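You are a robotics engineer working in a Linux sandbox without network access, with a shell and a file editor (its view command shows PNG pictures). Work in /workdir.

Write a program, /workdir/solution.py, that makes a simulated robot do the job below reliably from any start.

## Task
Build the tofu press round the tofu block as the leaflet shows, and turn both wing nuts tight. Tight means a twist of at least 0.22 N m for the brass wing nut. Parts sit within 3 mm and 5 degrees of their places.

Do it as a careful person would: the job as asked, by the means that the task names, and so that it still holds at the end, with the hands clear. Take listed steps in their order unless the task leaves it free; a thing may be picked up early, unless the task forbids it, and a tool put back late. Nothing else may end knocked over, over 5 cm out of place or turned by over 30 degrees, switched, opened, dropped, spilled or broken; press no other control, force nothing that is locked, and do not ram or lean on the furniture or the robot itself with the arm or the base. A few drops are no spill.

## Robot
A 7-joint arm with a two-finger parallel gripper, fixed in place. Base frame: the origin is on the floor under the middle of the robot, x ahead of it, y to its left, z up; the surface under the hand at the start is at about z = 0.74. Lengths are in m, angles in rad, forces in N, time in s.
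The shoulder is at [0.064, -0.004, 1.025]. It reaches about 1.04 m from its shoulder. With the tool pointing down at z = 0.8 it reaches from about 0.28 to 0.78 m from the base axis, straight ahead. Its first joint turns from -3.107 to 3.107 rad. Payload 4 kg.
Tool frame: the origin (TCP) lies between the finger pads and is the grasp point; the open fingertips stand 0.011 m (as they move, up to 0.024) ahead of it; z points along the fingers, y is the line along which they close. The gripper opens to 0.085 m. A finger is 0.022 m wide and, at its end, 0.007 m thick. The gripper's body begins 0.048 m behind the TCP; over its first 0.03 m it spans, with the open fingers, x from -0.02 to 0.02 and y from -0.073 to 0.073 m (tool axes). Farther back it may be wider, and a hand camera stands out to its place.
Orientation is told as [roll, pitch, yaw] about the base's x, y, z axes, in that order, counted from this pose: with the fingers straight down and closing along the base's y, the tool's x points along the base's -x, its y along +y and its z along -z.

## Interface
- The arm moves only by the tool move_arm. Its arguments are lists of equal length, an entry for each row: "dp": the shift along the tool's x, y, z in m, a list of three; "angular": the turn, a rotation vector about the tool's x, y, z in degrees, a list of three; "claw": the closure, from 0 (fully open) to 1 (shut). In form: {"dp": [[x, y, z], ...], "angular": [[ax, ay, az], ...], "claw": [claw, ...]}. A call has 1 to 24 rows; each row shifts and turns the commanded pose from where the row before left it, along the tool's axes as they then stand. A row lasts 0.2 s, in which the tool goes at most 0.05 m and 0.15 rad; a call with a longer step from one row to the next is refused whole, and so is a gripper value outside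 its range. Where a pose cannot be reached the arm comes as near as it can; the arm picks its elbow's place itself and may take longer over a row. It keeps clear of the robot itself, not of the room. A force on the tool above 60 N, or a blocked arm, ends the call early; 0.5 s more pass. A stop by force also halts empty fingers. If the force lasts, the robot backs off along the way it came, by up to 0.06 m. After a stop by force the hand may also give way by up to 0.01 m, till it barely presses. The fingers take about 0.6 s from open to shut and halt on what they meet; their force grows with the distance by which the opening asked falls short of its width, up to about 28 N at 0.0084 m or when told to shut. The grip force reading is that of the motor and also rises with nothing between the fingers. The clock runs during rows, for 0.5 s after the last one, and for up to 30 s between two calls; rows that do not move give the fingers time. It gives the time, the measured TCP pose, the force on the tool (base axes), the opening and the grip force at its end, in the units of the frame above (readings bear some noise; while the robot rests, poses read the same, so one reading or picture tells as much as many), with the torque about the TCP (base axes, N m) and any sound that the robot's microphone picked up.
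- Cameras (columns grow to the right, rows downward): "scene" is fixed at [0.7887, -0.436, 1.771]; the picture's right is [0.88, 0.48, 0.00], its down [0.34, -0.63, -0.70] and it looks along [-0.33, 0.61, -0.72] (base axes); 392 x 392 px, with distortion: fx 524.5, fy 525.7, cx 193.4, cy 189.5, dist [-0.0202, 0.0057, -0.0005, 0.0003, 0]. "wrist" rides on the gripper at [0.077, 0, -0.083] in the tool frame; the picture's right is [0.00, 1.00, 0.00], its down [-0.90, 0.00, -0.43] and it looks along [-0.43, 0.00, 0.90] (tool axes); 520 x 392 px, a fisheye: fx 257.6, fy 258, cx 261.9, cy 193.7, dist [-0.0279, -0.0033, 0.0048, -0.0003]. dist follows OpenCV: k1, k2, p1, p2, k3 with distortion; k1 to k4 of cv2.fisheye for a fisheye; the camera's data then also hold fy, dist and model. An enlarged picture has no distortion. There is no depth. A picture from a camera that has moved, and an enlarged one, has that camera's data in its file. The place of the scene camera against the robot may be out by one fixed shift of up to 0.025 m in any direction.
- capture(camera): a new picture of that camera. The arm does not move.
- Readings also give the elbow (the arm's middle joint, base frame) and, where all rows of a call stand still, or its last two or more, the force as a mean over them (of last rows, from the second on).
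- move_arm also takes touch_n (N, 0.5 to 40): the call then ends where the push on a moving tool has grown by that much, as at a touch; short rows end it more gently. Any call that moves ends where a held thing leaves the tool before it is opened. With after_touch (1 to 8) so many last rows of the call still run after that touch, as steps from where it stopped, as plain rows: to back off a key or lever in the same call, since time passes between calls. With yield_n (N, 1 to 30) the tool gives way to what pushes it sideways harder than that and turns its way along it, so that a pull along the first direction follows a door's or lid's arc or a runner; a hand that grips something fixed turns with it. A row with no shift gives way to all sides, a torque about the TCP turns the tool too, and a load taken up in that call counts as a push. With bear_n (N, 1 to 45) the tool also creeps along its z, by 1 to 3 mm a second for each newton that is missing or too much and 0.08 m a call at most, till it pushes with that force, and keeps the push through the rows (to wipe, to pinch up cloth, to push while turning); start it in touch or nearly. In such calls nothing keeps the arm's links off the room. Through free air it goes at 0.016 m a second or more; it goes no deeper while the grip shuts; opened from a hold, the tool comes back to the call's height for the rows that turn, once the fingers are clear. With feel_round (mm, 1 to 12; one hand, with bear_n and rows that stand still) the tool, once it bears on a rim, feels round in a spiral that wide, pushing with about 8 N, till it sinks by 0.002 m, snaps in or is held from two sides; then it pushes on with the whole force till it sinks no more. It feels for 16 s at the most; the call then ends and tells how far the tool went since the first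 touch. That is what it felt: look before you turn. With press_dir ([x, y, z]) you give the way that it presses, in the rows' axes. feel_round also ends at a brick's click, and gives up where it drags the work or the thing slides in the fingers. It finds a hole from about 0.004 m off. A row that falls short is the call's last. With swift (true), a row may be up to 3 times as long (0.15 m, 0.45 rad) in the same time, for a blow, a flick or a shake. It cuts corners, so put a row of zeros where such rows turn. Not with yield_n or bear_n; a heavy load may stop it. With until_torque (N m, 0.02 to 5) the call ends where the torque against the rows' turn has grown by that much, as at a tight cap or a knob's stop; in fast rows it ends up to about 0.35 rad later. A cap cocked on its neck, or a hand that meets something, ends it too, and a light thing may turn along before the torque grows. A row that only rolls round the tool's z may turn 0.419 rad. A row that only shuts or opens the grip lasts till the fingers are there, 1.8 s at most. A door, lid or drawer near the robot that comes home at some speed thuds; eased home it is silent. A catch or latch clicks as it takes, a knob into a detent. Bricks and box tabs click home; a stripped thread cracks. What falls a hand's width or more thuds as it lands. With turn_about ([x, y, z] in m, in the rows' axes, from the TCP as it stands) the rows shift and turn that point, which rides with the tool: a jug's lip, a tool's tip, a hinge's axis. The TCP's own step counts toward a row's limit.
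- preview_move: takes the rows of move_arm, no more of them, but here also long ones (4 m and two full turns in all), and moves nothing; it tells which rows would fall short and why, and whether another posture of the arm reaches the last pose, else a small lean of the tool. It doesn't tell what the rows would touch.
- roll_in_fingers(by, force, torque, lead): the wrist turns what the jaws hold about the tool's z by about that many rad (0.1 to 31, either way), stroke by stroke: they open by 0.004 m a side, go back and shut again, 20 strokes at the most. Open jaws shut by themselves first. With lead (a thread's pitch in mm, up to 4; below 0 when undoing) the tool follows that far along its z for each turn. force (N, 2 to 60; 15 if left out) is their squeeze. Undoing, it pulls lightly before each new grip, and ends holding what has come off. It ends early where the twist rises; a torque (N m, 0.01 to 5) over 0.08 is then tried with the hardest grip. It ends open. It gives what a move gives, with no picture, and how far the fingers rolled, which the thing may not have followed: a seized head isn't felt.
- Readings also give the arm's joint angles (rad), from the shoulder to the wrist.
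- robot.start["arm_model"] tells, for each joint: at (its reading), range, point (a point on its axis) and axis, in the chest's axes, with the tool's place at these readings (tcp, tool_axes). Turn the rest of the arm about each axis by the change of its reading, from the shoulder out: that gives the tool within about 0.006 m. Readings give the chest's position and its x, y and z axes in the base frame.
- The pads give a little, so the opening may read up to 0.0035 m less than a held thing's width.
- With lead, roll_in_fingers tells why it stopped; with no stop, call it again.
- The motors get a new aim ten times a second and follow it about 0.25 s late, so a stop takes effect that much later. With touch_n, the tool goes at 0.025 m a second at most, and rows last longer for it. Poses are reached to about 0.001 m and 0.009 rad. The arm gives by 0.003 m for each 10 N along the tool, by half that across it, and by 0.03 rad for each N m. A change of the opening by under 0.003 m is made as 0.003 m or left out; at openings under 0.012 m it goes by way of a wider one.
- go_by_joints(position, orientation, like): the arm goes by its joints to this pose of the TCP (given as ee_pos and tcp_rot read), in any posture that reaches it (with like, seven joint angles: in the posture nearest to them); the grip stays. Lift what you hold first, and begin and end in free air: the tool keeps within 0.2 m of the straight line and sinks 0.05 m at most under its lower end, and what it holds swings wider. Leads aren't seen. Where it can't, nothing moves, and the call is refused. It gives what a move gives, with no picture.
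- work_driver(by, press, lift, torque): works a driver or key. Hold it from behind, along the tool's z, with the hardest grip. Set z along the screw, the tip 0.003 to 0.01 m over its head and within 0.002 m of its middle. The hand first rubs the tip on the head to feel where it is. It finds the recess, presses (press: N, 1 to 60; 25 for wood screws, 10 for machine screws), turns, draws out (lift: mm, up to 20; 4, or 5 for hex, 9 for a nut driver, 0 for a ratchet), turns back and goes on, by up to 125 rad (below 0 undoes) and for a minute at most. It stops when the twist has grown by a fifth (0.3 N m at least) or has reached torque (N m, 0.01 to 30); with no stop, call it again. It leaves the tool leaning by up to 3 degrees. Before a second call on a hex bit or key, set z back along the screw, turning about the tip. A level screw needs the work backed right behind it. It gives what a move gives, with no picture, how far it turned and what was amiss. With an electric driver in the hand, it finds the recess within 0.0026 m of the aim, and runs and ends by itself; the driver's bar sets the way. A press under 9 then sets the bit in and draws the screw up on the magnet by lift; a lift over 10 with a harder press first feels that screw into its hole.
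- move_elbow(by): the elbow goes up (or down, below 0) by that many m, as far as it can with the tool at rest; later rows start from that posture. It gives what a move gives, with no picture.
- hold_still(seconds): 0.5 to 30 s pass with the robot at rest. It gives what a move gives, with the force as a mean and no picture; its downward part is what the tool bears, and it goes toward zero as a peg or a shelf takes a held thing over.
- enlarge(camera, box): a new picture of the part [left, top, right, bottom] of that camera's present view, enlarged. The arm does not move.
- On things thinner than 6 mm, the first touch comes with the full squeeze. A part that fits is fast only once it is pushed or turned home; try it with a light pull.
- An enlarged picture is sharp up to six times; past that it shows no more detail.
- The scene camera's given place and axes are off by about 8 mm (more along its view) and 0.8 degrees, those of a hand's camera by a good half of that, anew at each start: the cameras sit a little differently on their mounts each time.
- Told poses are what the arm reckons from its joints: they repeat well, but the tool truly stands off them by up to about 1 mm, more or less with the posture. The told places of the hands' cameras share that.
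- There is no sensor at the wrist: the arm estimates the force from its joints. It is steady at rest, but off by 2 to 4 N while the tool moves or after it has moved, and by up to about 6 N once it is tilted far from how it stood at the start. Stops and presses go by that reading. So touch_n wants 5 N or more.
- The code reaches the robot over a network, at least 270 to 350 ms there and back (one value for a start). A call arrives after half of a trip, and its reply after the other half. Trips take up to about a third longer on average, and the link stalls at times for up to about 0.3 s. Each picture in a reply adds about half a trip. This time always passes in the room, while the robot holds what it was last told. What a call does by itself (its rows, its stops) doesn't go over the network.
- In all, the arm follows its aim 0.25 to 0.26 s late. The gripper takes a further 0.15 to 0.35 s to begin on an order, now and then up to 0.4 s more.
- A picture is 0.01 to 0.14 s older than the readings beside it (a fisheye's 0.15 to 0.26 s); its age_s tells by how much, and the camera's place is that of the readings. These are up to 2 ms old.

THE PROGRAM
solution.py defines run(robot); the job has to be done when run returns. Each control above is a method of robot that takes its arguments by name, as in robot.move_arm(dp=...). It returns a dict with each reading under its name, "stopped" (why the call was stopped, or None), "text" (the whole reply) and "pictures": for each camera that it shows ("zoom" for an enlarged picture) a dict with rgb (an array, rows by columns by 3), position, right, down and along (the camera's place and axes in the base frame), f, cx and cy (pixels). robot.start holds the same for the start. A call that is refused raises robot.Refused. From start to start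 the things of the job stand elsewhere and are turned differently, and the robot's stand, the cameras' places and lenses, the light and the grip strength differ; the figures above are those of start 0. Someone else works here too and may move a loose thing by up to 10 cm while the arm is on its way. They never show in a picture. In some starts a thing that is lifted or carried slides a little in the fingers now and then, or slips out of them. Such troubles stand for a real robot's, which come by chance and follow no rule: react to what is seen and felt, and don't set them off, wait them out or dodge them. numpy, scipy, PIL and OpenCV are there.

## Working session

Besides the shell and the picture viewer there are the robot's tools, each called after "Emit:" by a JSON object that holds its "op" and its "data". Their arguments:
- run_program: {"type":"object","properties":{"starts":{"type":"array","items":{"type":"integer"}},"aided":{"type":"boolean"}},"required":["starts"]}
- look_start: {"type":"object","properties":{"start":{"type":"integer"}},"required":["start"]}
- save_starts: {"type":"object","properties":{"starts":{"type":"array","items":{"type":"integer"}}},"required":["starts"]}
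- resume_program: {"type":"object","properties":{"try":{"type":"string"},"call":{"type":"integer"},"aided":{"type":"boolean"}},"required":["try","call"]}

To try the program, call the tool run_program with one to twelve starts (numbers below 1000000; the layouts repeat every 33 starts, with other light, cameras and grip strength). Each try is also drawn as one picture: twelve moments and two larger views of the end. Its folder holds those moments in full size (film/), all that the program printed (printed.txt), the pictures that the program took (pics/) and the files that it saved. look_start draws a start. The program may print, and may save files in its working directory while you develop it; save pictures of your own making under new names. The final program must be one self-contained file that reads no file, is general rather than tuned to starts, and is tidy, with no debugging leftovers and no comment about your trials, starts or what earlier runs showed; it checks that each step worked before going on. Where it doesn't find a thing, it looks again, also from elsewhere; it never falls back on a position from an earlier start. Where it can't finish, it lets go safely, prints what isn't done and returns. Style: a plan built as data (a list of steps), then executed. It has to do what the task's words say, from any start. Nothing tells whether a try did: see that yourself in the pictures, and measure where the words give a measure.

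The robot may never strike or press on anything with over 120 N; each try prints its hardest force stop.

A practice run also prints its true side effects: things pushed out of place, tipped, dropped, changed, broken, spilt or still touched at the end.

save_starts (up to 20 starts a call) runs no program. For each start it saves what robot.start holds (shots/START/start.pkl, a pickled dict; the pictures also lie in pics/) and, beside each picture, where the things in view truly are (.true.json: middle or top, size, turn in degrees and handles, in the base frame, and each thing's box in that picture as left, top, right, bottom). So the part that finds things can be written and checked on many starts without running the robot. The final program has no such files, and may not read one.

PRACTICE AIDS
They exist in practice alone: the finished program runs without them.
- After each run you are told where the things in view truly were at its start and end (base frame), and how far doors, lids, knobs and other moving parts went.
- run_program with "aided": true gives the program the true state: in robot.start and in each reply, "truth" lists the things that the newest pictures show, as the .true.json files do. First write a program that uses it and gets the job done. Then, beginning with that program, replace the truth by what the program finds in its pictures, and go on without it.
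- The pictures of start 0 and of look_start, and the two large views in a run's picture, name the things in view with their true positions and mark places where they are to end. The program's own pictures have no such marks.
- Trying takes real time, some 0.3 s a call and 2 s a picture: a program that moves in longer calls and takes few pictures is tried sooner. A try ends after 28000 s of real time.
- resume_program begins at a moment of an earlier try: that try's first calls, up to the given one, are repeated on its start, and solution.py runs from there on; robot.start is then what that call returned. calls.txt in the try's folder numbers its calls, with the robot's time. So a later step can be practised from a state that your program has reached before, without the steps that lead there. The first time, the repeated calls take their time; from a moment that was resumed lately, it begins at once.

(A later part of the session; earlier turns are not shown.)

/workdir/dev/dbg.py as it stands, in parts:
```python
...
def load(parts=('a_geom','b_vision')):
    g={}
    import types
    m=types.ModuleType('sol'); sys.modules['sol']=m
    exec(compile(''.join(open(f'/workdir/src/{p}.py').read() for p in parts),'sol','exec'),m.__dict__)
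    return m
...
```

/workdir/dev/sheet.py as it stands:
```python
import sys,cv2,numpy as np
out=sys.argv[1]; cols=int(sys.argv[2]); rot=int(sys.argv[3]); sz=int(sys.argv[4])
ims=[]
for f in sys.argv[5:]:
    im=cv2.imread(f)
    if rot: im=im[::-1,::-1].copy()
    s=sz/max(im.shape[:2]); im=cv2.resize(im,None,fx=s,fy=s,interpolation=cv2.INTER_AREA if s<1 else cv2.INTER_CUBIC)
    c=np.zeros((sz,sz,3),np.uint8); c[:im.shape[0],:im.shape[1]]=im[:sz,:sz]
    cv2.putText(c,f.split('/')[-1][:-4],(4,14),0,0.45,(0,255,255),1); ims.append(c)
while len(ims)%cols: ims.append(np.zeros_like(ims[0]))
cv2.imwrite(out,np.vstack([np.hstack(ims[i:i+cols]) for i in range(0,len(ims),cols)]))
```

Emit:
{"op": "run_program", "data": {"starts": [4], "aided": true}}

```text
start 4: the program ran to its end; ended at 1611 s after 719 calls; force stops 0; side effects: none; picture: runs/031_start4/film.png
truly, at the start (base frame, m): steel press bed middle [0.466, 0.148, 0.805], turned -102.0 degrees; slatted drain board middle [0.32, 0.054, 0.747], turned 180.0 degrees; firm tofu block middle [0.299, -0.092, 0.765], turned -99.0 degrees; long side board middle [0.508, 0.377, 0.78], turned -107.0 degrees; long side board middle [0.556, 0.362, 0.78], turned -107.0 degrees; short end board middle [0.412, 0.406, 0.776], turned -107.0 degrees; short end board middle [0.46, 0.391, 0.776], turned -107.0 degrees; press lid middle [0.464, -0.095, 0.755], turned -100.0 degrees; dark cross bar middle [0.595, -0.139, 0.747], turned -98.0 degrees; brass wing nut middle [0.429, 0.598, 0.749], turned 68.0 degrees; brass wing nut middle [0.283, 0.145, 0.749], turned 0.0 degrees; board rack middle [0.484, 0.384, 0.749], turned -107.0 degrees
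truly, at the end (base frame, m): steel press bed middle [0.466, 0.148, 0.805], turned -102.0 degrees; slatted drain board middle [0.466, 0.149, 0.765], turned -102.0 degrees; firm tofu block middle [0.466, 0.149, 0.792], turned 78.0 degrees; long side board middle [0.425, 0.134, 0.793], turned -102.0 degrees; long side board middle [0.291, 0.264, 0.774], turned -131.0 degrees; short end board middle [0.412, 0.406, 0.776], turned -107.0 degrees; short end board middle [0.46, 0.391, 0.776], turned -107.0 degrees; press lid middle [0.464, -0.095, 0.755], turned -100.0 degrees; dark cross bar middle [0.595, -0.139, 0.747], turned -98.0 degrees; brass wing nut middle [0.429, 0.598, 0.749], turned 68.0 degrees; brass wing nut middle [0.283, 0.145, 0.749], turned 0.0 degrees
While fitting the second long board: the long board slipped out of the fingers.
While fitting the first long board: the long board is not where it was.
While fitting the first long board: the long board is not where it was.
While fitting the first long board: the long board is not where it was.
While fitting the first long board: the long board is not where it was.
While fitting the drain board: no drain board can be gripped.
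While fitting the drain board: no drain board can be gripped.
While fitting the drain board: no drain board can be gripped.
While fitting the drain board: no drain board can be gripped.
While fitting the drain board: no drain board can be gripped.
While fitting the drain board: no drain board can be gripped.
While fitting the drain board: no drain board can be gripped.
While fitting the drain board: no drain board can be gripped.
Not done: fitting the drain board; fitting the first long board; fitting the second long board; fitting the first short board; fitting the second short board; fitting the lid; fitting the cross bar; fitting the first wing nut; tightening the first wing nut; fitting the second wing nut; tightening the second wing nut; checking the finished press.
```

```bash
cd /workdir; grep -v "cand\|sighting\|confirm [wscrld][ihoaei][nocsfd]" runs/031_start4/note.txt | sed -n 17,150p | grep -v "  bed " | cut -c1-170
```

```text
  found dish 1.56 [302.36, -89.12, 740.54, 0.05, 0.85, 83.86]
  survey #1 [2.59, -0.94, -0.47, 0.01, 0.01, 0.04]
STEP fitting the drain board 48
 move drain board False 7.42 [318.98, 53.34, 740.15, 0.14, -0.1, 179.77] [610.0, 60.0, 740.0, 0.0, 0.0, 180.0] [-0.0, 0.0, 22.51, 0.0, 180.0, 0.0]
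  measure #2 drain board 0.94 [-0.19, 0.08, -0.14, 0.01, -0.14, 0.04]
  grip drain board 51.7 None [2.08, -0.12, 2.84]
  measure #3 drain board 0.92 [0.68, -0.04, -0.59, 0.17, -0.59, 0.15]
  measure #4 drain board 0.82 [0.33, -0.15, -0.35, 0.11, 0.08, -0.08]
  measure #5 drain board 0.87 [-0.3, 0.8, -0.16, 0.07, 0.08, -0.32]
 move drain board True 0.24 [610.3, 59.2, 739.84, -0.13, 0.11, 179.68] [464.68, 147.11, 758.48, -0.23, 0.07, -102.14] [-13.74, 0.0, 26.06, -0.0, -168.0, -0.0]
  measure #6 drain board 0.93 [0.02, -0.15, -0.07, 0.01, 0.16, -0.02]
  grip drain board 51.7 None [-0.75, 0.01, 2.13]
  measure #7 drain board 0.92 [-0.69, 0.13, -0.17, 0.05, -0.45, 0.13]
  measure #8 drain board 0.94 [0.39, -0.02, -0.35, 0.07, -0.52, -0.06]
  at entry [-0.4, -0.01, 9.24, 0.13, 0.06, 0.06] 0.7
  down 0.0 [-1.25, -0.46, 2.56, 0.01, 1.21, -0.31] [3.13, -0.15, 1.33]
  confirm drain board 1.0 0.23 False [-0.36, -0.5, -1.3, 0.05, -0.62, 0.09]
  placed #13 True
STEP fitting the tofu 98
 move tofu False 7.25 [298.94, -91.73, 746.4, -0.07, -0.22, -99.6] [300.0, 270.0, 740.0, 0.0, 0.0, 60.0] [-0.0, 0.0, 40.51, 180.0, 0.0, 0.0]
  measure #14 tofu 0.83 [0.79, -1.13, -0.32, -0.05, 0.19, 0.3]
  grip tofu 47.9 None [1.13, -0.76, 2.29]
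  measure #15 tofu 1.0 [-2.09, -0.09, -2.17, -0.12, 0.43, 0.01]
  measure #16 tofu 0.89 [-0.23, -0.04, -3.6, -0.15, 0.1, 0.01]
  measure #17 tofu 0.96 [0.51, -0.97, -0.36, 0.04, -0.16, 0.2]
 move tofu True 0.07 [301.09, 269.96, 739.64, 0.13, -0.13, 60.2] [465.27, 147.13, 772.0, -0.01, 0.02, 77.95] [0.0, -0.0, 27.51, -180.0, 0.0, 0.0]
  measure #18 tofu 0.94 [-0.05, 0.01, -0.26, 0.08, 0.06, 0.02]
  grip tofu 47.6 None [0.23, 0.05, 2.72]
  measure #19 tofu 0.91 [-0.85, -0.03, -0.47, -0.12, 0.55, 0.04]
  measure #20 tofu 0.93 [0.06, 0.06, 0.01, 0.02, 0.07, -0.01]
  at entry [-0.56, -0.11, 8.37, -0.09, 0.28, 0.3] 0.7
  down 0.0 [0.56, -0.09, 1.03, -0.21, 0.33, 0.36] [2.04, -0.25, -0.14]
  confirm tofu 0.98 0.35 False [0.73, -0.74, -0.77, -0.09, -0.11, 0.01]
  placed #25 True
STEP fitting the first long board 150
 move long board True 0.13 [507.31, 375.36, 745.66, 0.04, 0.18, -107.03] [429.82, 154.47, 753.71, -0.03, 0.0, -102.08] [-9.0, 0.0, 79.77, 0.0, 180.0, 0.0]
  measure #26 long board 0.96 [0.03, 0.44, 0.07, -0.04, -0.3, 0.2]
  grip long board 12.1 None [0.0, -0.09, 2.49]
  measure #27 long board 0.98 [0.23, -0.07, -0.52, -0.17, -0.39, 0.13]
  measure #28 long board 0.99 [0.1, -0.11, -0.09, -0.19, -0.57, -0.21]
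  at entry [-0.15, -0.08, 14.32, -0.1, -0.03, -0.21] 4.7
  down 0.0 [0.26, 0.44, 6.64, -0.2, -0.69, -0.15] [-1.04, 0.6, 4.09]
  placed #36 True
STEP fitting the second long board 189
 move long board True 0.18 [554.73, 360.88, 746.17, 0.18, 0.3, 72.86] [500.05, 139.37, 754.18, -0.01, 0.01, 77.91] [9.0, -0.0, 79.77, -180.0, 0.0, 0.0]
  measure #37 long board 0.93 [0.72, -0.72, -0.06, -0.1, -0.07, 0.35]
  grip long board 12.1 None [-0.39, 0.79, 1.98]
  measure #38 long board 1.0 [-0.41, 0.09, -1.05, 0.12, 0.39, 0.05]
  measure #39 long board 0.98 [5.3, 0.09, -8.58, 0.13, -4.95, 0.28]
  at entry [0.73, -0.71, 13.48, -0.09, -0.11, 0.07] 0.7
TROUBLE the long board slipped out of the fingers 220
  found long board 1.34 [498.8, 136.73, 759.04, -2.03, -1.25, -102.23]
  confirm press bed 0.71 7.72 False [0.19, 0.58, 0.73, 0.05, -0.02, -0.01]
  confirm tofu 0.9 1.65 False [0.16, 0.68, 0.56, 1.22, 0.28, 0.04]
  confirm drain board 0.5 0.05 True [1.14, 0.82, 0.1, 0.09, 0.08, 0.03]
  found long board 1.32 [429.17, 153.38, 760.26, -1.42, -0.43, -101.81]
  review #45
STEP fitting the first long board 245
 move long board True 4.1 [498.73, 136.62, 758.56, -2.19, -1.35, -102.21] [429.56, 155.05, 754.56, -0.02, 0.05, -102.13] [-9.0, 0.0, 79.77, 0.0, 180.0, 0.0]
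  measure #46 long board 0.92 [-0.54, 0.74, -0.03, 0.1, 0.02, -0.03]
  grip long board 12.1 None [0.25, -1.03, 2.25]
  measure #47 long board 1.0 [1.99, -0.14, -1.16, -0.18, -1.47, 0.08]
  measure #48 long board 0.97 [5.17, -0.18, 13.52, -0.19, -4.18, -0.1]
  measure #51 long board 0.15 [-0.85, 0.08, 7.01, -0.11, 2.25, -0.12]
TROUBLE the long board is not where it was 269
  found long board 1.82 [297.37, 270.43, 741.84, 0.13, -0.01, 47.82]
  confirm press bed 0.71 4.08 False [-0.42, 0.91, 0.43, 0.03, -0.02, -0.17]
  confirm tofu 0.8 0.64 False [0.2, 0.04, -0.14, 0.08, -0.13, -0.22]
  confirm drain board 0.75 0.02 True [1.68, -0.38, -0.05, -0.01, 0.1, -0.2]
  found long board 1.34 [427.26, 145.52, 757.56, -2.34, 2.93, 77.78]
  review #52
  confirm press bed 0.76 7.46 False [0.25, -0.16, 0.64, 0.08, 0.06, -0.03]
  confirm tofu 0.85 2.34 False [0.22, -0.19, -0.1, -0.72, -0.25, 0.24]
  confirm drain board 0.8 0.43 False [1.05, 0.08, 1.59, -0.02, -0.46, 0.05]
  review #53
STEP fitting the first long board 320
 move long board True 0.07 [297.4, 270.35, 741.4, 0.16, -0.03, 47.52] [429.5, 154.66, 754.92, 0.05, 0.11, 77.87] [9.0, -0.0, 79.77, -180.0, 0.0, 0.0]
  measure #54 long board 0.89 [-0.32, -0.31, -0.06, -0.05, 0.15, 0.5]
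  grip long board 12.1 None [-0.15, -0.35, 3.22]
  measure #55 long board 1.0 [-0.38, 0.14, -1.27, 0.17, 0.59, -0.07]
  measure #56 long board 0.93 [-5.32, 0.16, 12.32, 0.16, 4.14, 0.03]
  measure #59 long board 0.09 [0.19, -0.0, 6.97, 0.04, 1.09, -0.07]
TROUBLE the long board is not where it was 344
  found long board 1.79 [295.48, 263.52, 741.57, 0.12, 0.04, 45.61]
  confirm press bed 0.74 4.07 False [-0.36, 0.66, 0.42, 0.02, -0.01, -0.15]
  confirm tofu 0.76 0.52 False [-0.48, -0.34, -0.68, 0.16, 0.17, -0.18]
  confirm drain board 0.77 0.05 True [0.25, -0.28, -0.04, 0.09, 0.05, -0.02]
  found long board 1.34 [426.85, 141.04, 757.18, -2.63, 2.75, 77.83]
  review #60
  confirm press bed 0.75 7.55 False [0.03, 0.01, 0.42, 0.06, 0.06, 0.01]
  confirm tofu 0.89 2.32 False [0.28, 0.27, 0.68, -0.24, -0.22, 0.15]
  confirm drain board 0.84 0.38 False [0.28, -0.46, -0.59, 0.02, 0.11, 0.77]
  review #61
STEP fitting the first long board 395
 move long board True 0.07 [295.33, 263.37, 741.06, 0.16, 0.02, 45.63] [429.44, 154.54, 754.61, 0.03, 0.11, 77.9] [9.0, -0.0, 79.77, -180.0, 0.0, 0.0]
  measure #62 long board 0.95 [0.35, -0.74, -0.02, -0.11, -0.01, 0.17]
  grip long board 12.1 None [-0.04, -0.14, 2.8]
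  measure #63 long board 0.98 [-0.92, 0.11, -1.28, 0.21, 0.64, 0.1]
  measure #64 long board 0.97 [-5.42, 0.22, 13.05, 0.16, 4.44, -0.09]
  measure #67 long board 0.08 [-0.14, 0.0, 0.24, -0.0, 0.08, 0.03]
TROUBLE the long board is not where it was 420
  found long board 1.84 [290.56, 260.28, 741.35, -0.07, 0.27, 45.27]
  confirm press bed 0.72 4.09 False [-0.12, 0.56, 0.38, 0.01, -0.05, -0.12]
  confirm tofu 0.71 0.64 False [-0.36, 0.01, -0.34, 0.64, 0.15, 0.04]
  confirm drain board 1.0 0.03 True [1.21, 0.11, -0.08, 0.01, 0.1, -0.23]
  found long board 1.3 [425.94, 135.87, 757.44, -2.72, 2.44, 78.06]
  review #68
  confirm press bed 0.75 7.22 False [-0.27, 0.03, 0.79, 0.09, 0.08, 0.02]
```

View /workdir/runs/031_start4/film.png

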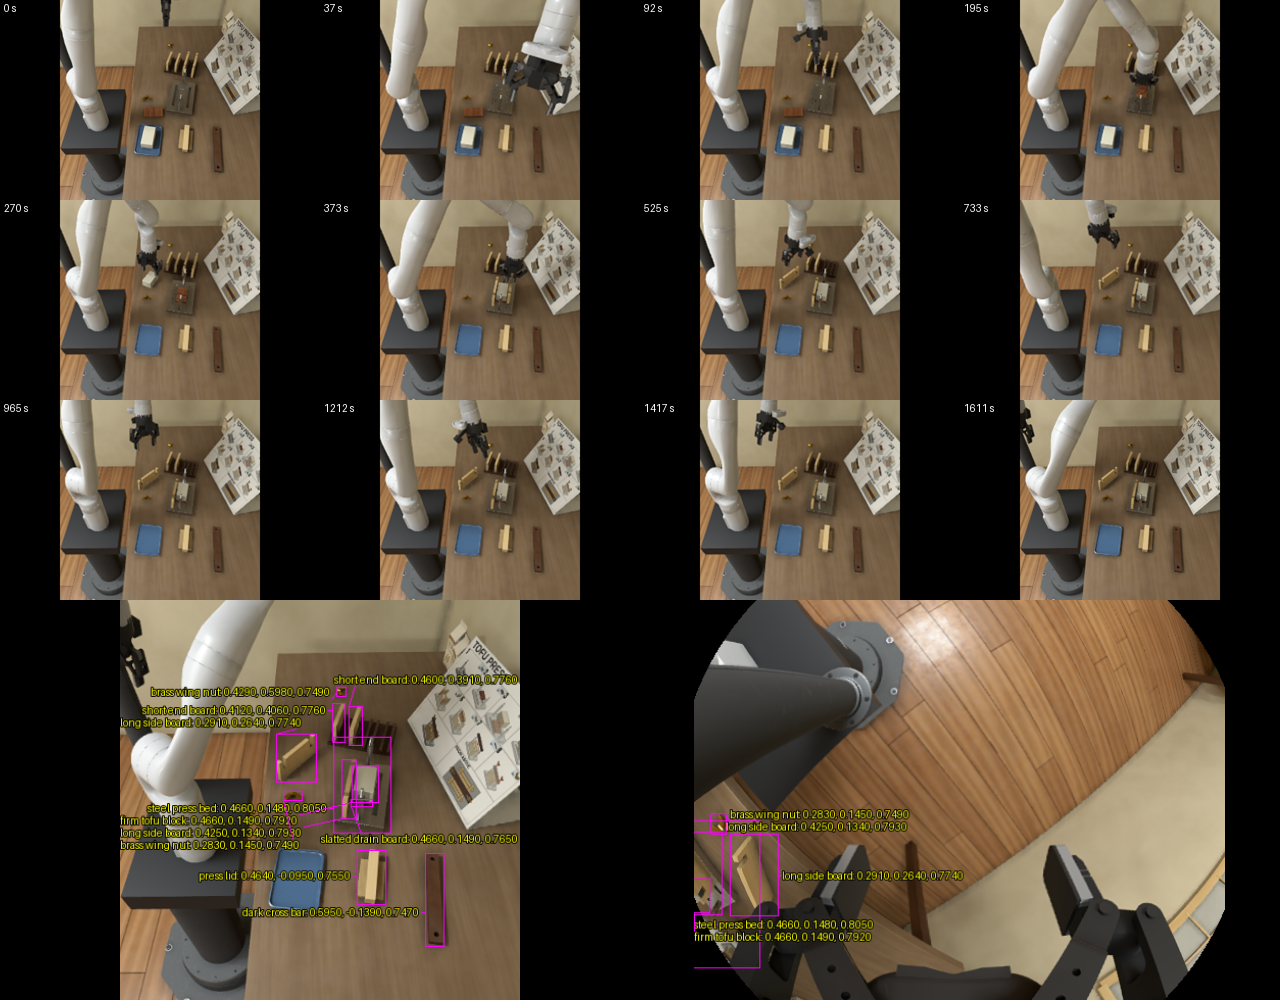

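```bash
cd /workdir; python3 - <<'E'
import pickle,numpy as np
log=pickle.load(open('runs/031_start4/log.pkl','rb'))
for i in list(range(168,190))+list(range(204,224)):
    n,k,r=log[i]
    if isinstance(r,dict):
        L=[(t['centre'],t['yaw'],t['tilt'],t['foot_top_z']) for t in r.get('truth') or [] if t['name'].startswith('long') and t['centre'][1]<.25]
        if n=='move_arm' : print(i,n,r['ee_pos'],r['opening'],r.get('mean force'),r['wrist_torque'],(r['stopped'] or '')[:40])
        elif log[i-1][0]!=n: print(i,n,L)
E
cd runs/031_start4/ov; python3 ../../../dev/sheet.py /tmp/a.png 3 0 440 032_0.jpg 033_0.jpg 034_0.jpg 033_1.jpg 035_0.jpg 045_2.jpg
```

```text
168 enlarge [([0.431, 0.155, 0.803], -102.0, 1, [0.768, 0.838])]
170 move_arm [0.4312, 0.1618, 0.848] 0.0121 [0.72, -1.05, 0.97] [0.02, 0.12, -0.1] 
171 enlarge [([0.43, 0.154, 0.802], -102.0, 0, [0.768, 0.836])]
173 move_arm [0.4314, 0.1621, 0.846] 0.0121 [-0.14, -1.23, 0.23] [0.04, 0.08, -0.06] 
174 enlarge [([0.431, 0.153, 0.8], -102.0, 1, [0.765, 0.835])]
176 move_arm [0.4314, 0.1628, 0.8479] 0.0121 [0.3, -0.02, -0.2] [-0.19, 0.14, -0.14] 
177 enlarge [([0.431, 0.155, 0.802], -102.0, 1, [0.767, 0.836])]
179 move_arm [0.4316, 0.1631, 0.8467] 0.0121 [-0.37, -0.87, 0.74] [0.0, -0.07, -0.18] 
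180 move_arm [0.4324, 0.1633, 0.839] 0.0121 [-1.04, 0.6, 4.09] [-0.25, -0.03, -0.08] 
181 enlarge [([0.431, 0.154, 0.793], -102.0, 2, [0.756, 0.83])]
183 move_arm [0.4321, 0.1624, 0.8372] 0.018 [-0.63, 0.25, 1.95] [-0.16, -0.08, -0.16] 
184 move_arm [0.4317, 0.1627, 0.8875] 0.018 [-1.01, -0.96, -0.09] [0.06, -0.16, -0.13] 
185 enlarge [([0.43, 0.154, 0.792], -102.0, 3, [0.754, 0.83])]
189 move_arm [0.4316, 0.1626, 0.8874] 0.0299 [-1.06, -1.01, -0.2] [0.06, -0.2, -0.14] 
206 move_arm [0.503, 0.1508, 0.8571] 0.0121 [-0.11, -0.55, 1.31] [0.04, 0.07, -0.04] 
207 enlarge [([0.43, 0.154, 0.792], -102.0, 3, [0.754, 0.83]), ([0.502, 0.141, 0.802], -102.0, 1, [0.768, 0.837])]
209 move_arm [0.503, 0.1499, 0.8559] 0.0121 [0.89, -0.68, 0.69] [-0.09, 0.27, -0.03] 
210 enlarge [([0.43, 0.154, 0.792], -102.0, 3, [0.754, 0.83]), ([0.501, 0.139, 0.801], -102.0, 1, [0.767, 0.836])]
212 move_arm [0.503, 0.1496, 0.8547] 0.0121 [0.81, -0.13, 1.1] [-0.09, 0.25, -0.07] 
213 enlarge [([0.43, 0.154, 0.792], -102.0, 3, [0.754, 0.83]), ([0.501, 0.139, 0.801], -102.0, 1, [0.766, 0.835])]
215 move_arm [0.503, 0.1503, 0.8558] 0.0121 [1.08, -0.96, 0.73] [-0.05, 0.36, -0.13] 
216 enlarge [([0.43, 0.154, 0.792], -102.0, 3, [0.754, 0.83]), ([0.502, 0.14, 0.802], -102.0, 0, [0.767, 0.836])]
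218 move_arm [0.5031, 0.1504, 0.8546] 0.0121 [1.52, -1.6, 0.64] [-0.05, 0.33, -0.09] 
219 move_arm [0.504, 0.1503, 0.8492] 0.0 None [0.09, -0.01, -0.06] stopped in row 5: the force on the tool 
220 move_arm [0.5037, 0.1504, 0.8494] 0.0299 [0.09, -0.65, -0.29] [0.03, -0.04, -0.04] 
221 move_arm [0.5036, 0.15, 0.9056] 0.0299 [0.37, -0.64, -0.99] [-0.02, 0.19, -0.35] 
222 move_arm [0.5035, 0.1499, 0.9053] 0.0852 [0.25, -0.68, -1.23] [-0.03, 0.2, -0.35] 
223 move_arm [0.5147, 0.1228, 0.9236] 0.0852 None [-0.11, 0.01, -0.05] 
```

View /tmp/a.png

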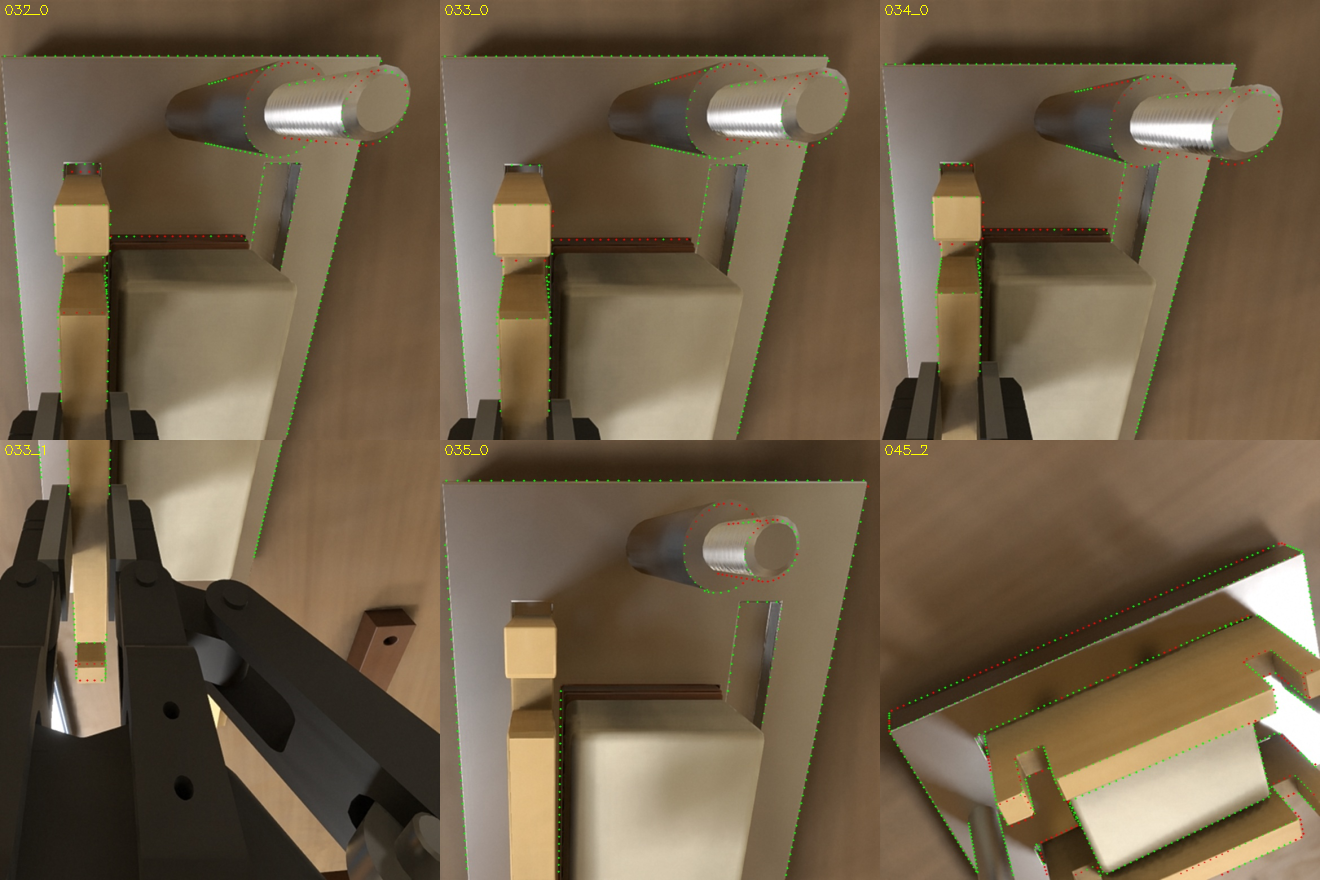

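```bash
cd /workdir/runs/031_start4/ov; python3 ../../../dev/sheet.py /tmp/a.png 3 0 440 047_0.jpg 048_0.jpg 039_0.jpg 047_1.jpg 048_1.jpg 039_1.jpg
```

```text
(no output)
```

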